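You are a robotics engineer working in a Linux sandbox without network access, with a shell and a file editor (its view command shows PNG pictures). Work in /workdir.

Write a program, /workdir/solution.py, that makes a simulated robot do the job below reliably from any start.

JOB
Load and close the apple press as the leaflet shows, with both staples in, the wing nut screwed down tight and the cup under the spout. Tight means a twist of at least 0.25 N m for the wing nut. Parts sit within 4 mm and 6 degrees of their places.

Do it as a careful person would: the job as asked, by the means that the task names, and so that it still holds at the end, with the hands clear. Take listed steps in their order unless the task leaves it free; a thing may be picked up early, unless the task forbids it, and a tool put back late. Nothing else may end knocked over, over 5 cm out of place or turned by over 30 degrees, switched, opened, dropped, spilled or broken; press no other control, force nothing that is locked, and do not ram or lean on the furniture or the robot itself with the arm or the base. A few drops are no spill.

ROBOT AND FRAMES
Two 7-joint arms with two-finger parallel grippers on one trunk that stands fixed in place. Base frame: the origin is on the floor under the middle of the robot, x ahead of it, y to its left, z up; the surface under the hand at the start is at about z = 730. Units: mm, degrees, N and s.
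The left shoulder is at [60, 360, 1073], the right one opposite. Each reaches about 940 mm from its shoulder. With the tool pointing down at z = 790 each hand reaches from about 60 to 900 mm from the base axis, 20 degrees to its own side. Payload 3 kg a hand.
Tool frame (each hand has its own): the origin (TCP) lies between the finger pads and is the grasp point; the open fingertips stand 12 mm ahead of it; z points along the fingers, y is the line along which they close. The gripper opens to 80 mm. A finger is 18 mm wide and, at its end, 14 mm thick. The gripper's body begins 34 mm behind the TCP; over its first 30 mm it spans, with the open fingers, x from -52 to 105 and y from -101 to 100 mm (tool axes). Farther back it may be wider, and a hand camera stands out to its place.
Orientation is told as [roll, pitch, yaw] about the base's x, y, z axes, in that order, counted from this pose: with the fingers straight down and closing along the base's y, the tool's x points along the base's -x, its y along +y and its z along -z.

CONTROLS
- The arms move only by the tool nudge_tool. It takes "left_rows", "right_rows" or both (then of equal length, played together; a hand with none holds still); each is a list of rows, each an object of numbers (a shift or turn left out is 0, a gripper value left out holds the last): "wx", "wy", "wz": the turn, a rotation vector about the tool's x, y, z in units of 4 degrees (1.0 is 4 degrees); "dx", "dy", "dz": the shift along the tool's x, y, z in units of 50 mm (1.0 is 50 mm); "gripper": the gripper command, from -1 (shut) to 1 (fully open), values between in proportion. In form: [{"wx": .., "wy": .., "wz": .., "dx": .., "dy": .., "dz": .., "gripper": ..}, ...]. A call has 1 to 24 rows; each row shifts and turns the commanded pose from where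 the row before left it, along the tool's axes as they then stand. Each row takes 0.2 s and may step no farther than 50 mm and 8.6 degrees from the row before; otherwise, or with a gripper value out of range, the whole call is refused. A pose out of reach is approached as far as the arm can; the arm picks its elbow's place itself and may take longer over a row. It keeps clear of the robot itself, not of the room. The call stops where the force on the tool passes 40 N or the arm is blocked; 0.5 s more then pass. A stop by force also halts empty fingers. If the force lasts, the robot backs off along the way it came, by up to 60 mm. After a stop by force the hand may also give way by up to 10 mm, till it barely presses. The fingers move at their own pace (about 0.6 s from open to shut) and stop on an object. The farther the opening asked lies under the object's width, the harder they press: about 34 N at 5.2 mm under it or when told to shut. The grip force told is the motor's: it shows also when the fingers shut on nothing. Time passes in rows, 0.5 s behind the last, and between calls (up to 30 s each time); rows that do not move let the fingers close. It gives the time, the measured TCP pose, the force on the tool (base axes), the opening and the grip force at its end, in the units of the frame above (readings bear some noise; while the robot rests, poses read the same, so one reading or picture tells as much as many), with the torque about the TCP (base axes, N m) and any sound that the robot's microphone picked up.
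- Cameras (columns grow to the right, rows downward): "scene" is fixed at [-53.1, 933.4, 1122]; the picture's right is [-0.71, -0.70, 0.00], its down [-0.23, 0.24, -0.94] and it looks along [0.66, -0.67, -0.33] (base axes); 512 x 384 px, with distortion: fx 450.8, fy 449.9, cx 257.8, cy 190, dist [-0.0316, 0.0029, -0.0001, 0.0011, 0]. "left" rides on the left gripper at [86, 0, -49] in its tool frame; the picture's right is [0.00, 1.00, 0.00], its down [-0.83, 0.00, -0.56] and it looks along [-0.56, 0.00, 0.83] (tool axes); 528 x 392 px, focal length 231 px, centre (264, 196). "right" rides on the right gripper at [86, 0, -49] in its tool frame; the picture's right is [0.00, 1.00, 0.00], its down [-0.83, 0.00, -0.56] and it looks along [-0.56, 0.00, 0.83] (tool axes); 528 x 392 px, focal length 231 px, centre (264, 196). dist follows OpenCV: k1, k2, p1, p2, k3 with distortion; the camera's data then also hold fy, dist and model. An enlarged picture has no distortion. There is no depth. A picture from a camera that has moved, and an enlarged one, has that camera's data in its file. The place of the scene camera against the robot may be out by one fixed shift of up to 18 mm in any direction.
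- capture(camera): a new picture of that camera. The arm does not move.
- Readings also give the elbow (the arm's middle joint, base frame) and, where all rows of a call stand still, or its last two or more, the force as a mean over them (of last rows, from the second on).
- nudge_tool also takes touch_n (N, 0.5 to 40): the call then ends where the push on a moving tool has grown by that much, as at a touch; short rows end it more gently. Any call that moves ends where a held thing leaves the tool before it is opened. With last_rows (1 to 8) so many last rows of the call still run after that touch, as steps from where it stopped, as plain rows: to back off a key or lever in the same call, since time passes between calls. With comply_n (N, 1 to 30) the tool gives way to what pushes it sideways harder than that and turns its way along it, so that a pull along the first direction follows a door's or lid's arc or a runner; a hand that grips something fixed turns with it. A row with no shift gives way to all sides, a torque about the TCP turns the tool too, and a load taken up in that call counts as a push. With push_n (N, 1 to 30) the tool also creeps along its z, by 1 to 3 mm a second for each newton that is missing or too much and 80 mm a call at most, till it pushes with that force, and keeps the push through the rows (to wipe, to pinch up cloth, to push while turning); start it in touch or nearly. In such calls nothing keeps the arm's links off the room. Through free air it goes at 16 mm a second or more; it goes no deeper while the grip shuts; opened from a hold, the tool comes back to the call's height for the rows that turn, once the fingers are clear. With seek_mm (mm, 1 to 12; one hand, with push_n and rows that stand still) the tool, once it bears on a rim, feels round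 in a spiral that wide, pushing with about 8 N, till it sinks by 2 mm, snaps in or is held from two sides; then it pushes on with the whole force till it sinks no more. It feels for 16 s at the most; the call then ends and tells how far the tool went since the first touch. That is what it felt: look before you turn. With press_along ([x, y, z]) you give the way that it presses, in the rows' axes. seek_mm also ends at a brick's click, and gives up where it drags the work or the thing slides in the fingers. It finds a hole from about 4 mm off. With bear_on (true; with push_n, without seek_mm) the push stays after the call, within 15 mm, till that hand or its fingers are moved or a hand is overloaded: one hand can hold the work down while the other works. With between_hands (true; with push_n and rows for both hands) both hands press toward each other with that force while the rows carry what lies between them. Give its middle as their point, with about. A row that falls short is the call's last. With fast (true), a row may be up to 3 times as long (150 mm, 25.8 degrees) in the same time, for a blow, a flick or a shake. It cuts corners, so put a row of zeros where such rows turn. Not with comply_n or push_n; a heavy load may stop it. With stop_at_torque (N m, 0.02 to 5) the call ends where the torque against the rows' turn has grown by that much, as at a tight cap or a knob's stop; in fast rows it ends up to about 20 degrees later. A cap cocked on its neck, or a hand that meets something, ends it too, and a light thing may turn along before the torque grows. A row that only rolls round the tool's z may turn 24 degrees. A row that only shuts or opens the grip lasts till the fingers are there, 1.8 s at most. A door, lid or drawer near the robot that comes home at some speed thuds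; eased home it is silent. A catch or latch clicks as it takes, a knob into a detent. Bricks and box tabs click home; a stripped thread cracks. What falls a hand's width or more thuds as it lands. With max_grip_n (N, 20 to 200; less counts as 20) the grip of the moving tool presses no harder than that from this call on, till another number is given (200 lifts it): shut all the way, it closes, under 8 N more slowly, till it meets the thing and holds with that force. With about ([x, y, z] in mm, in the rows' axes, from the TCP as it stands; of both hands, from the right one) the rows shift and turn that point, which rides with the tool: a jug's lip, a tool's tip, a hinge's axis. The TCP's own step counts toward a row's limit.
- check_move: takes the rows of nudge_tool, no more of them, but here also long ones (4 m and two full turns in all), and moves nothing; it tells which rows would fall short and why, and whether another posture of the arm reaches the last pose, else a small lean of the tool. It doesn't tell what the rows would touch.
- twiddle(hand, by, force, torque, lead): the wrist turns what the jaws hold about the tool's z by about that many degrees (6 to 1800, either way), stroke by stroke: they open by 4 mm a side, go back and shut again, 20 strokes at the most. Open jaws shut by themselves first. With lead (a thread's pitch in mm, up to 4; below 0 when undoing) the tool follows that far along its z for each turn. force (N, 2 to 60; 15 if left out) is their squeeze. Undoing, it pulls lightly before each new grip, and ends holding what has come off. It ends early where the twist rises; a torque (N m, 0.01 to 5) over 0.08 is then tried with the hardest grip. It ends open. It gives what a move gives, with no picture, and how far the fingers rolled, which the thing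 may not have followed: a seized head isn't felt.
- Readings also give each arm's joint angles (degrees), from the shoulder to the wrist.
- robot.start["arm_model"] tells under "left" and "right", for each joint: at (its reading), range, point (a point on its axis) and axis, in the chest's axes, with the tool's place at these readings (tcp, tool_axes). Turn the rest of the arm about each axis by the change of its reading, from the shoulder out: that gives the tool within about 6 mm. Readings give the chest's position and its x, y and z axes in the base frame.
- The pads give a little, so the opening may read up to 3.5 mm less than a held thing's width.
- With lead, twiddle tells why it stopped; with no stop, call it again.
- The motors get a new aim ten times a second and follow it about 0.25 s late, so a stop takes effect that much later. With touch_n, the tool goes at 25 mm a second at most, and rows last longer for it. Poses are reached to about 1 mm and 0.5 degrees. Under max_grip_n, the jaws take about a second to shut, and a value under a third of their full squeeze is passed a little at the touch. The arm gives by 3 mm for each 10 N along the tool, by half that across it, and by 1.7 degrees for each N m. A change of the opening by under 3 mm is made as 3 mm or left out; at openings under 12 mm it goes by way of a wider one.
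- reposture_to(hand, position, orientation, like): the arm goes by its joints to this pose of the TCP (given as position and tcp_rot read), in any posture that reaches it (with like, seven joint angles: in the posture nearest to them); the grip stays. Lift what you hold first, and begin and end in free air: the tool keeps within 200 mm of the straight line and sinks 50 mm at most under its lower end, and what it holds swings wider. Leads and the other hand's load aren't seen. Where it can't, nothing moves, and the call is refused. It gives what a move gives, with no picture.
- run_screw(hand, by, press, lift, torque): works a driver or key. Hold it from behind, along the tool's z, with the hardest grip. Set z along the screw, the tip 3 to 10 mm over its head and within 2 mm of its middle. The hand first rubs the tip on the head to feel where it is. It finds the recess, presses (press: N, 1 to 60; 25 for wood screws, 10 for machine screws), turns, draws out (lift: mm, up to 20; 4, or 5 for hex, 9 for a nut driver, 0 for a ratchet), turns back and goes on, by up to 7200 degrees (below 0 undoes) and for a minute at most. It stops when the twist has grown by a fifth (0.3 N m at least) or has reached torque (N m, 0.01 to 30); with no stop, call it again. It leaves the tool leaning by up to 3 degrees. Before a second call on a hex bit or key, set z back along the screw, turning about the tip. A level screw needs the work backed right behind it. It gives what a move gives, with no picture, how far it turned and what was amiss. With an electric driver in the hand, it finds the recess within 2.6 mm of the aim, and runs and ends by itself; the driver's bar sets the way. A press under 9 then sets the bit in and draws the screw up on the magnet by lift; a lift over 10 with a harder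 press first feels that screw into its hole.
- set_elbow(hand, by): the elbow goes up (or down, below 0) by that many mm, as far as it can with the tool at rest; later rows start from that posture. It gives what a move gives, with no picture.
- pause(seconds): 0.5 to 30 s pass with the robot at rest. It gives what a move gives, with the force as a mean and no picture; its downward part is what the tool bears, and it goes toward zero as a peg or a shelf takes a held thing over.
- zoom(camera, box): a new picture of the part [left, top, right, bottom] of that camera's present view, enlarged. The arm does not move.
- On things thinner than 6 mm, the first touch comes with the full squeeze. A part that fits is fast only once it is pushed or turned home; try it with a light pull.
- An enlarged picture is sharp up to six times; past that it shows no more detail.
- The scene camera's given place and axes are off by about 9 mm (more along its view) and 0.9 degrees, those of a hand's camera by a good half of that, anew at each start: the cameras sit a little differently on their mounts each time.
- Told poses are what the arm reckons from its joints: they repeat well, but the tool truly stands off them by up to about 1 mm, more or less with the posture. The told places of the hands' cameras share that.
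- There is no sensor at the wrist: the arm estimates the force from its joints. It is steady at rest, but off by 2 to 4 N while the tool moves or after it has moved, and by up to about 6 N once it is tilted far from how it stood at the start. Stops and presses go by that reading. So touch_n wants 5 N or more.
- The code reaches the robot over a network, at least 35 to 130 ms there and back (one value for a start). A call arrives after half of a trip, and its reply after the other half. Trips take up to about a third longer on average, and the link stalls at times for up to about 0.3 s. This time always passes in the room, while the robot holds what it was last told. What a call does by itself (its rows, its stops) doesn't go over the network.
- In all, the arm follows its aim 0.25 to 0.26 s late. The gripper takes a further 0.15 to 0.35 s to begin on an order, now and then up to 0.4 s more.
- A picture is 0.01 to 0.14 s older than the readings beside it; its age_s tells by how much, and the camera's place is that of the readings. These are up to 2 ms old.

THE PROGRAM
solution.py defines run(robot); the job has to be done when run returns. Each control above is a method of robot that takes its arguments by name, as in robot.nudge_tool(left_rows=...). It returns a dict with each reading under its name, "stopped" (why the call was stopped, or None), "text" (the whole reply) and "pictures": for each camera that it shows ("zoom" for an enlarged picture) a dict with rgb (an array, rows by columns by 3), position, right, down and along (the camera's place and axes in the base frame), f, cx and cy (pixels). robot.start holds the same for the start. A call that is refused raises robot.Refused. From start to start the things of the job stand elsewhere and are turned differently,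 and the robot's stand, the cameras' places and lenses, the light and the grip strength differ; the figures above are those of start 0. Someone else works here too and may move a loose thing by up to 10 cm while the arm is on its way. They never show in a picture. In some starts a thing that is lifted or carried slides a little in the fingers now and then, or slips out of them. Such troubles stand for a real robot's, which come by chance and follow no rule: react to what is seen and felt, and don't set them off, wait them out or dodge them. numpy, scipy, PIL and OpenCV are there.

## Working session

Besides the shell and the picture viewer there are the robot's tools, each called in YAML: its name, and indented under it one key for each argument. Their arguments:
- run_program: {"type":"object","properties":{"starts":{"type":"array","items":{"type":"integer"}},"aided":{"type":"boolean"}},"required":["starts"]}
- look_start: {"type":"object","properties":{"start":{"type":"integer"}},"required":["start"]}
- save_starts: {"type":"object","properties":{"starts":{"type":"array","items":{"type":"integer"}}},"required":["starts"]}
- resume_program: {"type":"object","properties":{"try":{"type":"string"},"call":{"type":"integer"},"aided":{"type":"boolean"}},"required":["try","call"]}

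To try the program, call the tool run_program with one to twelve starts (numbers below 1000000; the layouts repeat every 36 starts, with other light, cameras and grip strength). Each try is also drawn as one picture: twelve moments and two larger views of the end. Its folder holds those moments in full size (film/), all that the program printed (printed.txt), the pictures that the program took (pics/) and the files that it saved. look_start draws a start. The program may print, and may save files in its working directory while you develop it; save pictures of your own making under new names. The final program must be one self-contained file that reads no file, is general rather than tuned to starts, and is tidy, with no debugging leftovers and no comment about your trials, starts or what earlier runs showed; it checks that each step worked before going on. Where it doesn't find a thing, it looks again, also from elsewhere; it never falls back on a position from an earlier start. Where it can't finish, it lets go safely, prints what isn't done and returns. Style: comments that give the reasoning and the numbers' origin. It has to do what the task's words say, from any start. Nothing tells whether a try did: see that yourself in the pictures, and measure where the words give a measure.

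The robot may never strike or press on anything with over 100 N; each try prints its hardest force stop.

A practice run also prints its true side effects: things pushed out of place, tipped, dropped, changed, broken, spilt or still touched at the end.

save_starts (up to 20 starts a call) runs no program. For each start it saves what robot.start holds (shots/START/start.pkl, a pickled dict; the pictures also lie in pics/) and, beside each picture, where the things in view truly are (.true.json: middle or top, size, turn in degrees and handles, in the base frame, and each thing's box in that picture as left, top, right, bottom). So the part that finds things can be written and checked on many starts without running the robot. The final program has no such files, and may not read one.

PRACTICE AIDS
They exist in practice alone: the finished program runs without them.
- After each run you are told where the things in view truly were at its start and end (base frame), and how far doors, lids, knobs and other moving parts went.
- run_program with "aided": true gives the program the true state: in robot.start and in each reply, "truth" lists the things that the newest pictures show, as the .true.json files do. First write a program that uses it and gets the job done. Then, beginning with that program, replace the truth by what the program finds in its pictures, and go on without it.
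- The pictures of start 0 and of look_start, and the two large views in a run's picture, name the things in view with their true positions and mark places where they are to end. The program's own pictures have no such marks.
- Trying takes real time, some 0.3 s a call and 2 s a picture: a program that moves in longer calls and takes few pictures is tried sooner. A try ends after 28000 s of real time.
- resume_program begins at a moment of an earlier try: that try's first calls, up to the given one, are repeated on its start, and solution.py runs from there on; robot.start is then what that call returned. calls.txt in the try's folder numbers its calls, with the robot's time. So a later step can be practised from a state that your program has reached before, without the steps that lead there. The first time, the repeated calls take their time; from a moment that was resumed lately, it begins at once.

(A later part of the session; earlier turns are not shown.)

run_program:
  starts: [301,302,304,305,306,308,309,311,312,313]
  aided: true

```text
start 301: the program ran to its end; ended at 2260 s after 1336 calls; force stops 0; side effects: none; picture: runs/051_start301/film.png
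truly, at the start (base frame, mm): press stand middle [492.0, 273.0, 854.0], turned -172.0 degrees; basket half middle [467.0, 490.0, 774.0], turned 7.0 degrees; pomace bag middle [833.0, 315.0, 767.0], turned 3.0 degrees; press board middle [689.0, -18.0, 744.0], turned -84.0 degrees; basket staple middle [631.0, 757.0, 764.0], turned -72.0 degrees; press block middle [571.0, 18.0, 741.0], turned -107.0 degrees; press block middle [760.0, 225.0, 741.0], turned -118.0 degrees; basket half middle [702.0, 532.0, 774.0], turned 92.0 degrees; pomace bag middle [858.0, 569.0, 767.0], turned 107.0 degrees; press board middle [791.0, -26.0, 744.0], turned -84.0 degrees; basket staple middle [573.0, 738.0, 764.0], turned -72.0 degrees; press block middle [436.0, 70.0, 741.0], turned 150.0 degrees; press block middle [506.0, -202.0, 741.0], turned -160.0 degrees; thrust plate middle [689.0, -184.0, 740.0], turned -12.0 degrees; juice cup middle [541.0, 652.0, 752.0], turned -107.0 degrees; wing nut middle [809.0, -188.0, 745.0], turned -85.0 degrees
truly, at the end (base frame, mm): press stand middle [492.0, 273.0, 854.0], turned -172.0 degrees; basket half middle [539.0, 236.0, 850.0], turned -172.0 degrees; press board middle [538.0, 242.0, 898.0], turned -172.0 degrees; basket staple middle [439.0, 265.0, 880.0], turned 7.0 degrees; press block middle [492.0, 273.0, 907.0], turned -172.0 degrees; press block middle [536.0, 249.0, 929.0], turned -82.0 degrees; basket half middle [526.0, 322.0, 850.0], turned 8.0 degrees; pomace bag middle [537.0, 235.0, 847.0], turned -172.0 degrees; press board middle [525.0, 316.0, 898.0], turned 8.0 degrees; basket staple middle [627.0, 292.0, 880.0], turned -172.0 degrees; press block middle [572.0, 284.0, 907.0], turned -172.0 degrees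; press block middle [527.0, 309.0, 929.0], turned -82.0 degrees; thrust plate middle [532.0, 278.0, 950.0], turned 1.0 degrees; juice cup middle [387.0, 258.0, 770.0], turned -135.0 degrees; wing nut middle [531.0, 279.0, 975.0], turned -135.0 degrees
50 > bag does not show where it was.
123 > bag was DROPPED.
201 > basket half was DROPPED.
239 > basket half was DROPPED.
524 > board was DROPPED.
700 > block was DROPPED.
732 > block lies on its other side.
743 > left hand touched something on its way to the block.
767 > left hand touched something on its way to the block.
838 > block was DROPPED.
982 > thrust plate was DROPPED.
1247 > cup was DROPPED.
1336 The press is loaded and closed, the wing nut is tight and the cup is under the spout.

start 302: the program ran to its end; ended at 1670 s after 915 calls; force stops 0; side effects: none; picture: runs/051_start302/film.png
truly, at the start (base frame, mm): press stand middle [613.0, 201.0, 854.0], turned -90.0 degrees; basket half middle [457.0, 495.0, 774.0], turned 56.0 degrees; pomace bag middle [853.0, 317.0, 767.0], turned 138.0 degrees; press board middle [585.0, -82.0, 744.0], turned -123.0 degrees; basket staple middle [665.0, 660.0, 764.0], turned -80.0 degrees; press block middle [523.0, -272.0, 741.0], turned -50.0 degrees; press block middle [393.0, -166.0, 741.0], turned -67.0 degrees; basket half middle [624.0, 488.0, 774.0], turned -94.0 degrees; pomace bag middle [826.0, 575.0, 767.0], turned 154.0 degrees; press board middle [721.0, -53.0, 744.0], turned -98.0 degrees; basket staple middle [604.0, 649.0, 764.0], turned -80.0 degrees; press block middle [441.0, 180.0, 741.0], turned -11.0 degrees; press block middle [318.0, 52.0, 741.0], turned 2.0 degrees; thrust plate middle [655.0, -225.0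, 740.0], turned -90.0 degrees; juice cup middle [533.0, 756.0, 752.0], turned -13.0 degrees; wing nut middle [748.0, -266.0, 745.0], turned -79.0 degrees
truly, at the end (base frame, mm): press stand middle [613.0, 201.0, 854.0], turned -90.0 degrees; basket half middle [569.0, 241.0, 850.0], turned 89.0 degrees; pomace bag middle [658.0, 241.0, 847.0], turned -91.0 degrees; press board middle [633.0, 90.0, 762.0], turned -135.0 degrees; basket staple middle [613.0, 336.0, 880.0], turned -89.0 degrees; press block middle [523.0, -272.0, 741.0], turned -50.0 degrees; press block middle [393.0, -166.0, 741.0], turned -67.0 degrees; basket half middle [657.0, 242.0, 850.0], turned -90.0 degrees; pomace bag middle [570.0, 241.0, 847.0], turned 90.0 degrees; press board middle [650.0, 241.0, 898.0], turned -90.0 degrees; basket staple middle [612.0, 146.0, 880.0], turned -90.0 degrees; press block middle [441.0, 180.0, 741.0], turned -11.0 degrees; press block middle [318.0, 52.0, 741.0], turned 2.0 degrees; thrust plate middle [655.0, -225.0, 740.0], turned -90.0 degrees; juice cup middle [533.0, 756.0, 752.0], turned -13.0 degrees; wing nut middle [748.0, -266.0, 745.0], turned -79.0 degrees
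63 > bag was DROPPED.
99 > bag was DROPPED.
162 > bag does not show where it was.
341 > staple was DROPPED.
380 > staple was DROPPED.
601 > board was DROPPED.
647 > board was DROPPED.
697 Looking again: no grip brings the board to where it has to go.
727 Looking again: no grip brings the board to where it has to go.
753 Looking again: no grip brings the board to where it has to go.
772 Looking again: no grip brings the board to where it has to go.
795 Looking again: no grip brings the board to where it has to go.
818 Looking again: no grip brings the board to where it has to go.
842 Looking again: no grip brings the board to where it has to go.
863 Looking again: no grip brings the board to where it has to go.
886 Looking again: no grip brings the board to where it has to go.
909 Giving up: the board does not get into its place.
915 Not done, since these are not in place: board, block, block, block, block, thrust plate, wing nut, cup.

start 304: the program ran to its end; ended at 1783 s after 1083 calls; force stops 0; side effects: none; picture: runs/051_start304/film.png
truly, at the start (base frame, mm): press stand middle [493.0, 188.0, 854.0], turned -4.0 degrees; basket half middle [392.0, 553.0, 774.0], turned -61.0 degrees; pomace bag middle [864.0, 296.0, 767.0], turned 133.0 degrees; press board middle [697.0, -42.0, 744.0], turned -90.0 degrees; basket staple middle [639.0, 626.0, 764.0], turned -73.0 degrees; press block middle [571.0, 25.0, 741.0], turned -79.0 degrees; press block middle [491.0, -219.0, 741.0], turned -73.0 degrees; basket half middle [653.0, 444.0, 774.0], turned -98.0 degrees; pomace bag middle [781.0, 675.0, 767.0], turned -95.0 degrees; press board middle [806.0, 10.0, 744.0], turned -80.0 degrees; basket staple middle [580.0, 608.0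, 764.0], turned -73.0 degrees; press block middle [570.0, -63.0, 741.0], turned -90.0 degrees; press block middle [465.0, -67.0, 741.0], turned -176.0 degrees; thrust plate middle [647.0, -263.0, 740.0], turned 129.0 degrees; juice cup middle [860.0, 508.0, 752.0], turned -104.0 degrees; wing nut middle [795.0, -237.0, 745.0], turned 99.0 degrees
truly, at the end (base frame, mm): press stand middle [493.0, 188.0, 854.0], turned -4.0 degrees; basket half middle [456.0, 234.0, 850.0], turned -4.0 degrees; pomace bag middle [456.0, 234.0, 847.0], turned -4.0 degrees; press board middle [451.0, 154.0, 898.0], turned 176.0 degrees; basket staple middle [548.0, 183.0, 880.0], turned 176.0 degrees; press block middle [455.0, 220.0, 929.0], turned -93.0 degrees; press block middle [452.0, 161.0, 929.0], turned -93.0 degrees; basket half middle [450.0, 147.0, 850.0], turned 176.0 degrees; pomace bag middle [449.0, 147.0, 847.0], turned 176.0 degrees; press board middle [455.0, 227.0, 898.0], turned -4.0 degrees; basket staple middle [358.0, 197.0, 880.0], turned 177.0 degrees; press block middle [493.0, 187.0, 907.0], turned 176.0 degrees; press block middle [413.0, 192.0, 907.0], turned 176.0 degrees; thrust plate middle [453.0, 190.0, 950.0], turned 124.0 degrees; juice cup middle [598.0, 181.0, 770.0], turned 161.0 degrees; wing nut middle [453.0, 191.0, 975.0], turned -30.0 degrees
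64 > bag was DROPPED.
175 > basket half was DROPPED.
317 > staple was DROPPED.
349 > staple slipped.
668 > block was DROPPED.
782 > thrust plate was DROPPED.
1034 > cup was DROPPED.
1083 The press is loaded and closed, the wing nut is tight and the cup is under the spout.

start 305: the program ran to its end; ended at 501 s after 230 calls; force stops 0; side effects: none; picture: runs/051_start305/film.png
truly, at the start (base frame, mm): press stand middle [440.0, 110.0, 854.0], turned -175.0 degrees; basket half middle [451.0, 368.0, 774.0], turned -136.0 degrees; pomace bag middle [782.0, 223.0, 767.0], turned 82.0 degrees; press board middle [660.0, -121.0, 744.0], turned -91.0 degrees; basket staple middle [666.0, 563.0, 764.0], turned -66.0 degrees; press block middle [340.0, -86.0, 741.0], turned 95.0 degrees; press block middle [440.0, -311.0, 741.0], turned -88.0 degrees; basket half middle [630.0, 371.0, 774.0], turned -98.0 degrees; pomace bag middle [869.0, 540.0, 767.0], turned 123.0 degrees; press board middle [749.0, -137.0, 744.0], turned -90.0 degrees; basket staple middle [610.0, 537.0, 764.0], turned -66.0 degrees; press block middle [564.0, -93.0, 741.0], turned -37.0 degrees; press block middle [389.0, -145.0, 741.0], turned -89.0 degrees; thrust plate middle [673.0, 59.0, 740.0], turned 9.0 degrees; juice cup middle [534.0, 672.0, 752.0], turned -129.0 degrees; wing nut middle [654.0, -340.0, 745.0], turned -61.0 degrees
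truly, at the end (base frame, mm): press stand middle [440.0, 110.0, 854.0], turned -175.0 degrees; basket half middle [451.0, 368.0, 774.0], turned -136.0 degrees; pomace bag middle [474.0, 162.0, 843.0], turned 6.0 degrees; press board middle [660.0, -121.0, 744.0], turned -91.0 degrees; basket staple middle [666.0, 563.0, 764.0], turned -66.0 degrees; press block middle [340.0, -86.0, 741.0], turned 95.0 degrees; press block middle [440.0, -311.0, 741.0], turned -88.0 degrees; basket half middle [630.0, 371.0, 774.0], turned -98.0 degrees; pomace bag middle [869.0, 540.0, 767.0], turned 123.0 degrees; press board middle [749.0, -137.0, 744.0], turned -90.0 degrees; basket staple middle [610.0, 537.0, 764.0], turned -66.0 degrees; press block middle [564.0, -93.0, 741.0], turned -37.0 degrees; press block middle [389.0, -145.0, 741.0], turned -89.0 degrees; thrust plate middle [673.0, 59.0, 740.0], turned 9.0 degrees; juice cup middle [534.0, 672.0, 752.0], turned -129.0 degrees; wing nut middle [654.0, -340.0, 745.0], turned -61.0 degrees
66 > bag was DROPPED.
87 Looking again: no grip brings the bag to where it has to go.
105 Looking again: no grip brings the bag to where it has to go.
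122 Looking again: no grip brings the bag to where it has to go.
139 Looking again: no grip brings the bag to where it has to go.
156 Looking again: no grip brings the bag to where it has to go.
173 Looking again: no grip brings the bag to where it has to go.
190 Looking again: no grip brings the bag to where it has to go.
207 Looking again: no grip brings the bag to where it has to go.
224 Giving up: the bag does not get into its place.
230 Not done, since these are not in place: bag, bag, basket half, basket half, staple, staple, board, board, block, block, block, block, thrust plate, wing nut, cup.

start 306: the program ran to its end; ended at 1235 s after 695 calls; force stops 0; side effects: none; picture: runs/051_start306/film.png
truly, at the start (base frame, mm): press stand middle [585.0, 235.0, 854.0], turned -90.0 degrees; basket half middle [424.0, 526.0, 774.0], turned -10.0 degrees; pomace bag middle [839.0, 305.0, 767.0], turned 163.0 degrees; press board middle [647.0, -18.0, 744.0], turned -95.0 degrees; basket staple middle [578.0, 650.0, 764.0], turned -88.0 degrees; press block middle [428.0, 38.0, 741.0], turned -73.0 degrees; press block middle [381.0, 231.0, 741.0], turned 141.0 degrees; basket half middle [676.0, 550.0, 774.0], turned -91.0 degrees; pomace bag middle [809.0, 593.0, 767.0], turned -108.0 degrees; press board middle [750.0, 20.0, 744.0], turned -93.0 degrees; basket staple middle [516.0, 648.0, 764.0], turned -88.0 degrees; press block middle [425.0, -48.0, 741.0], turned -102.0 degrees; press block middle [371.0, -180.0, 741.0], turned 157.0 degrees; thrust plate middle [595.0, -173.0, 740.0], turned -27.0 degrees; juice cup middle [377.0, 751.0, 752.0], turned 10.0 degrees; wing nut middle [756.0, -210.0, 745.0], turned -100.0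 degrees
truly, at the end (base frame, mm): press stand middle [585.0, 235.0, 854.0], turned -90.0 degrees; basket half middle [541.0, 275.0, 850.0], turned 90.0 degrees; pomace bag middle [541.0, 275.0, 847.0], turned 90.0 degrees; press board middle [647.0, -18.0, 744.0], turned -95.0 degrees; basket staple middle [585.0, 181.0, 880.0], turned -90.0 degrees; press block middle [428.0, 38.0, 741.0], turned -73.0 degrees; press block middle [381.0, 231.0, 741.0], turned 141.0 degrees; basket half middle [628.0, 276.0, 850.0], turned -89.0 degrees; pomace bag middle [629.0, 275.0, 847.0], turned -90.0 degrees; press board middle [663.0, 276.0, 908.0], turned -90.0 degrees; basket staple middle [585.0, 370.0, 880.0], turned -91.0 degrees; press block middle [425.0, -48.0, 741.0], turned -102.0 degrees; press block middle [371.0, -180.0, 741.0], turned 157.0 degrees; thrust plate middle [595.0, -173.0, 740.0], turned -27.0 degrees; juice cup middle [377.0, 751.0, 752.0], turned 10.0 degrees; wing nut middle [756.0, -210.0, 745.0], turned -100.0 degrees
140 Looking again: a bag seems to have been pushed out of its place.
179 > basket half slipped.
341 > staple was DROPPED.
379 > staple was DROPPED.
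545 > board was DROPPED.
562 Looking again: no grip brings the board to where it has to go.
576 Looking again: no grip brings the board to where it has to go.
593 Looking again: no grip brings the board to where it has to go.
610 Looking again: no grip brings the board to where it has to go.
627 Looking again: no grip brings the board to where it has to go.
644 Looking again: no grip brings the board to where it has to go.
661 Looking again: no grip brings the board to where it has to go.
675 Looking again: no grip brings the board to where it has to go.
692 Giving up: the board does not get into its place.
695 Not done, since these are not in place: board, board, block, block, block, block, thrust plate, wing nut, cup.

start 308: the program ran to its end; ended at 1675 s after 915 calls; force stops 0; side effects: ap bag0 was dropped, not set down; ap board1 was dropped, not set down; ap bag1 was dropped, not set down; picture: runs/051_start308/film.png
truly, at the start (base frame, mm): press stand middle [435.0, 143.0, 854.0], turned -16.0 degrees; basket half middle [454.0, 382.0, 774.0], turned -7.0 degrees; pomace bag middle [775.0, 429.0, 767.0], turned 0.0 degrees; press board middle [594.0, -105.0, 744.0], turned -106.0 degrees; basket staple middle [526.0, 508.0, 764.0], turned -82.0 degrees; press block middle [458.0, -90.0, 741.0], turned -100.0 degrees; press block middle [329.0, -115.0, 741.0], turned -56.0 degrees; basket half middle [748.0, 163.0, 774.0], turned -134.0 degrees; pomace bag middle [864.0, 561.0, 767.0], turned -157.0 degrees; press board middle [742.0, -135.0, 744.0], turned -108.0 degrees; basket staple middle [465.0, 499.0, 764.0], turned -82.0 degrees; press block middle [445.0, -402.0, 741.0], turned -129.0 degrees; press block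 middle [571.0, -480.0, 741.0], turned -104.0 degrees; thrust plate middle [615.0, -300.0, 740.0], turned -98.0 degrees; juice cup middle [514.0, 680.0, 752.0], turned -95.0 degrees; wing nut middle [766.0, -354.0, 745.0], turned -70.0 degrees
truly, at the end (base frame, mm): press stand middle [435.0, 143.0, 854.0], turned -16.0 degrees; basket half middle [408.0, 196.0, 850.0], turned -16.0 degrees; pomace bag middle [384.0, 111.0, 847.0], turned -16.0 degrees; press board middle [386.0, 117.0, 898.0], turned 165.0 degrees; basket staple middle [305.0, 179.0, 880.0], turned -15.0 degrees; press block middle [454.0, -90.0, 741.0], turned -101.0 degrees; press block middle [329.0, -115.0, 741.0], turned -56.0 degrees; basket half middle [386.0, 111.0, 850.0], turned 164.0 degrees; pomace bag middle [407.0, 195.0, 847.0], turned -13.0 degrees; press board middle [592.0, 365.0, 744.0], turned -50.0 degrees; basket staple middle [488.0, 128.0, 880.0], turned 164.0 degrees; press block middle [445.0, -402.0, 741.0], turned -129.0 degrees; press block middle [571.0, -480.0, 741.0], turned -104.0 degrees; thrust plate middle [615.0, -300.0, 740.0], turned -98.0 degrees; juice cup middle [514.0, 680.0, 752.0], turned -95.0 degrees; wing nut middle [766.0, -354.0, 745.0], turned -70.0 degrees
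66 > bag was DROPPED.
102 > bag was DROPPED.
248 > basket half was DROPPED.
367 > basket half was DROPPED.
523 > board was DROPPED.
566 > board was DROPPED.
636 > board has been moved to where a grip fits.
674 > board has been moved to where a grip fits.
708 > jaws shut to 63 mm on the board, not 72.
739 > jaws shut to 62 mm on the board, not 72.
770 > jaws shut to 63 mm on the board, not 72.
801 > jaws shut to 62 mm on the board, not 72.
832 > jaws shut to 62 mm on the board, not 72.
862 > jaws shut to 62 mm on the board, not 72.
891 > jaws shut to 63 mm on the board, not 72.
910 Giving up: the board does not get into its place.
915 Not done, since these are not in place: board, block, block, block, block, thrust plate, wing nut, cup.

start 309: the program ran to its end; ended at 1252 s after 711 calls; force stops 0; side effects: none; picture: runs/051_start309/film.png
truly, at the start (base frame, mm): press stand middle [440.0, 264.0, 854.0], turned 170.0 degrees; basket half middle [569.0, 533.0, 774.0], turned 94.0 degrees; pomace bag middle [814.0, 248.0, 767.0], turned 178.0 degrees; press board middle [646.0, 17.0, 744.0], turned -89.0 degrees; basket staple middle [569.0, 757.0, 764.0], turned -63.0 degrees; press block middle [665.0, 311.0, 741.0], turned -175.0 degrees; press block middle [549.0, -272.0, 741.0], turned -114.0 degrees; basket half middle [811.0, 434.0, 774.0], turned 152.0 degrees; pomace bag middle [841.0, 671.0, 767.0], turned 17.0 degrees; press board middle [769.0, -6.0, 744.0], turned -89.0 degrees; basket staple middle [514.0, 729.0, 764.0], turned -63.0 degrees; press block middle [457.0, -14.0, 741.0], turned 8.0 degrees; press block middle [533.0, 8.0, 741.0], turned -149.0 degrees; thrust plate middle [750.0, -182.0, 740.0],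 turned -80.0 degrees; juice cup middle [382.0, 500.0, 752.0], turned 76.0 degrees; wing nut middle [555.0, -143.0, 745.0], turned -106.0 degrees
truly, at the end (base frame, mm): press stand middle [440.0, 264.0, 854.0], turned 170.0 degrees; basket half middle [471.0, 213.0, 850.0], turned 170.0 degrees; pomace bag middle [486.0, 300.0, 847.0], turned -8.0 degrees; press board middle [486.0, 293.0, 898.0], turned -11.0 degrees; basket staple middle [386.0, 274.0, 880.0], turned -10.0 degrees; press block middle [485.0, 286.0, 929.0], turned 79.0 degrees; press block middle [475.0, 226.0, 929.0], turned -100.0 degrees; basket half middle [487.0, 299.0, 850.0], turned -10.0 degrees; pomace bag middle [472.0, 213.0, 847.0], turned 170.0 degrees; press board middle [472.0, 219.0, 898.0], turned 170.0 degrees; basket staple middle [573.0, 240.0, 880.0], turned 170.0 degrees; press block middle [440.0, 262.0, 907.0], turned -10.0 degrees; press block middle [520.0, 249.0, 907.0], turned 170.0 degrees; thrust plate middle [479.0, 257.0, 950.0], turned -123.0 degrees; juice cup middle [382.0, 500.0, 752.0], turned 76.0 degrees; wing nut middle [464.0, 137.0, 782.0], turned 110.0 degrees
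322 > board was DROPPED.
463 > block was DROPPED.
609 > wing nut was DROPPED.
708 Giving up: the wing nut is not to be seen.
711 Not done, since these are not in place: wing nut, cup.

start 311: the program ran to its end; ended at 2206 s after 1192 calls; force stops 0; side effects: ap plate is still touched; picture: runs/051_start311/film.png
truly, at the start (base frame, mm): press stand middle [638.0, 188.0, 854.0], turned -175.0 degrees; basket half middle [433.0, 437.0, 774.0], turned 170.0 degrees; pomace bag middle [704.0, 371.0, 767.0], turned 178.0 degrees; press board middle [616.0, -40.0, 744.0], turned -99.0 degrees; basket staple middle [539.0, 637.0, 764.0], turned -79.0 degrees; press block middle [373.0, -71.0, 741.0], turned 67.0 degrees; press block middle [537.0, -241.0, 741.0], turned -11.0 degrees; basket half middle [834.0, 489.0, 774.0], turned 11.0 degrees; pomace bag middle [765.0, 683.0, 767.0], turned -105.0 degrees; press board middle [758.0, -41.0, 744.0], turned -88.0 degrees; basket staple middle [479.0, 625.0, 764.0], turned -79.0 degrees; press block middle [344.0, 192.0, 741.0], turned 162.0 degrees; press block middle [449.0, -208.0, 741.0], turned -10.0 degrees; thrust plate middle [650.0, -267.0, 740.0], turned -107.0 degrees; juice cup middle [449.0, 716.0, 752.0], turned 8.0 degrees; wing nut middle [760.0, -254.0, 745.0], turned -69.0 degrees
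truly, at the end (base frame, mm): press stand middle [638.0, 188.0, 854.0], turned -175.0 degrees; basket half middle [683.0, 149.0, 850.0], turned -174.0 degrees; press board middle [682.0, 154.0, 898.0], turned -175.0 degrees; basket staple middle [584.0, 183.0, 880.0], turned -174.0 degrees; press block middle [638.0, 188.0, 907.0], turned 5.0 degrees; press block middle [676.0, 221.0, 929.0], turned -85.0 degrees; basket half middle [674.0, 236.0, 850.0], turned 6.0 degrees; pomace bag middle [674.0, 235.0, 847.0], turned 5.0 degrees; press board middle [675.0, 229.0, 898.0], turned 5.0 degrees; basket staple middle [773.0, 202.0, 880.0], turned 5.0 degrees; press block middle [681.0, 161.0, 929.0], turned -84.0 degrees; press block middle [718.0, 196.0, 907.0], turned 6.0 degrees; thrust plate middle [35.0, 101.0, 750.0], turned 153.0 degrees; juice cup middle [449.0, 716.0, 752.0], turned 8.0 degrees; wing nut middle [760.0, -254.0, 745.0], turned -69.0 degrees
256 Looking again: a bag seems to have been pushed out of its place.
298 > staple was DROPPED.
334 > staple was DROPPED.
441 > staple has been moved to where a grip fits.
476 > staple has been moved to where a grip fits.
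616 > board was DROPPED.
765 > block was DROPPED.
786 > left hand ended 7 mm short (stopped in row 2 (left hand): the force on the tool changed by as much as was asked; the commanded pose now lies on the row's line, as far along as the tool got).
896 > block was DROPPED.
1086 > thrust plate was DROPPED.
1189 Giving up: the thrust plate is not to be seen.
1192 Not done, since these are not in place: thrust plate, wing nut, cup.

start 312: the program ran to its end; ended at 2275 s after 1364 calls; force stops 0; side effects: none; picture: runs/051_start312/film.png
truly, at the start (base frame, mm): press stand middle [669.0, 252.0, 854.0], turned 3.0 degrees; basket half middle [451.0, 540.0, 774.0], turned 98.0 degrees; pomace bag middle [929.0, 368.0, 767.0], turned 102.0 degrees; press board middle [699.0, -24.0, 744.0], turned -99.0 degrees; basket staple middle [800.0, 705.0, 764.0], turned -98.0 degrees; press block middle [445.0, 108.0, 741.0], turned 164.0 degrees; press block middle [629.0, -188.0, 741.0], turned -18.0 degrees; basket half middle [733.0, 521.0, 774.0], turned -98.0 degrees; pomace bag middle [694.0, 819.0, 767.0], turned -1.0 degrees; press board middle [807.0, -72.0, 744.0], turned -96.0 degrees; basket staple middle [739.0, 713.0, 764.0], turned -98.0 degrees; press block middle [600.0, -39.0, 741.0], turned 165.0 degrees; press block middle [367.0, 40.0, 741.0], turned 26.0 degrees; thrust plate middle [520.0, -190.0, 740.0], turned 178.0 degrees; juice cup middle [562.0, 640.0, 752.0], turned 95.0 degrees; wing nut middle [762.0, -250.0, 745.0], turned -88.0 degrees
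truly, at the end (base frame, mm): press stand middle [669.0, 252.0, 854.0], turned 3.0 degrees; basket half middle [633.0, 207.0, 850.0], turned -177.0 degrees; pomace bag middle [633.0, 207.0, 847.0], turned -177.0 degrees; press board middle [632.0, 213.0, 898.0], turned -177.0 degrees; basket staple middle [535.0, 246.0, 880.0], turned -177.0 degrees; press block middle [670.0, 253.0, 907.0], turned -177.0 degrees; press block middle [628.0, 280.0, 929.0], turned 93.0 degrees; basket half middle [627.0, 294.0, 850.0], turned 3.0 degrees; pomace bag middle [627.0, 294.0, 847.0], turned 3.0 degrees; press board middle [629.0, 288.0, 898.0], turned 3.0 degrees; basket staple middle [725.0, 256.0, 880.0], turned -177.0 degrees; press block middle [591.0, 247.0, 907.0], turned -177.0 degrees; press block middle [631.0, 221.0, 929.0], turned 93.0 degrees; thrust plate middle [629.0, 251.0, 950.0], turned -148.0 degrees; juice cup middle [776.0, 257.0, 770.0], turned 15.0 degrees; wing nut middle [629.0, 250.0, 975.0], turned -124.0 degrees
101 > bag was DROPPED.
200 > basket half was DROPPED.
337 > staple was DROPPED.
553 > board was DROPPED.
583 > jaws shut to 62 mm on the board, not 72.
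610 > jaws shut to 62 mm on the board, not 72.
640 > jaws shut to 62 mm on the board, not 72.
667 > jaws shut to 62 mm on the board, not 72.
697 > jaws shut to 63 mm on the board, not 72.
831 > block was DROPPED.
1240 > cup was DROPPED.
1364 The press is loaded and closed, the wing nut is tight and the cup is under the spout.

start 313: the program ran to its end; ended at 2024 s after 1248 calls; force stops 0; side effects: none; picture: runs/051_start313/film.png
truly, at the start (base frame, mm): press stand middle [606.0, 206.0, 854.0], turned -89.0 degrees; basket half middle [374.0, 234.0, 774.0], turned -79.0 degrees; pomace bag middle [851.0, 290.0, 767.0], turned 164.0 degrees; press board middle [630.0, -74.0, 744.0], turned -94.0 degrees; basket staple middle [537.0, 660.0, 764.0], turned -106.0 degrees; press block middle [752.0, 70.0, 741.0], turned 7.0 degrees; press block middle [538.0, -31.0, 741.0], turned -157.0 degrees; basket half middle [623.0, 493.0, 774.0], turned -87.0 degrees; pomace bag middle [867.0, 578.0, 767.0], turned -147.0 degrees; press board middle [743.0, -77.0, 744.0], turned -83.0 degrees; basket staple middle [477.0, 677.0, 764.0], turned -106.0 degrees; press block middle [357.0, -107.0, 741.0], turned -149.0 degrees; press block middle [359.0, 40.0, 741.0], turned 26.0 degrees; thrust plate middle [714.0, -249.0, 740.0], turned -10.0 degrees; juice cup middle [528.0, 448.0, 752.0], turned -83.0 degrees; wing nut middle [555.0, -296.0, 745.0], turned 34.0 degrees
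truly, at the end (base frame, mm): press stand middle [605.0, 206.0, 854.0], turned -89.0 degrees; basket half middle [560.0, 247.0, 850.0], turned 91.0 degrees; pomace bag middle [562.0, 247.0, 847.0], turned 91.0 degrees; press board middle [643.0, 248.0, 898.0], turned -89.0 degrees; basket staple middle [605.0, 154.0, 880.0], turned 90.0 degrees; press block middle [575.0, 248.0, 929.0], turned 1.0 degrees; press block middle [634.0, 250.0, 929.0], turned 1.0 degrees; basket half middle [649.0, 248.0, 850.0], turned -89.0 degrees; press board middle [566.0, 249.0, 898.0], turned 92.0 degrees; basket staple middle [603.0, 342.0, 880.0], turned -90.0 degrees; press block middle [604.0, 289.0, 907.0], turned -89.0 degrees; press block middle [605.0, 209.0, 907.0], turned 91.0 degrees; thrust plate middle [605.0, 247.0, 950.0], turned -12.0 degrees; juice cup middle [605.0, 101.0, 770.0], turned 103.0 degrees; wing nut middle [605.0, 246.0, 975.0], turned -42.0 degrees
99 > bag was DROPPED.
245 > basket half was DROPPED.
326 > staple was DROPPED.
577 > block was DROPPED.
598 > left hand ended 17 mm short (stopped in row 2 (left hand): the force on the tool changed by as much as was asked; the commanded pose now lies on the row's line, as far along as the tool got).
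619 > left hand ended 16 mm short (stopped in row 2 (left hand): the force on the tool changed by as much as was asked; the commanded pose now lies on the row's line, as far along as the tool got).
672 > block does not show where it was.
1158 > cup was DROPPED.
1248 The press is loaded and closed, the wing nut is tight and the cup is under the spout.
```

```bash
cd /workdir; ls; wc -l dev/src/*.py; cat dev/build.sh
```

```text
__pycache__
dev
pics
runs
shots
solution.py
start0
tmp
   228 dev/src/10_geometry.py
   377 dev/src/20_parts.py
   608 dev/src/30_planning.py
   178 dev/src/40_hands.py
   450 dev/src/50_vision.py
   649 dev/src/60_job.py
  2490 total
#!/bin/bash
cd /workdir; cat dev/src/*.py > dev/press.py; cat dev/press.py "$@" > solution.py; python3 -m py_compile solution.py
```

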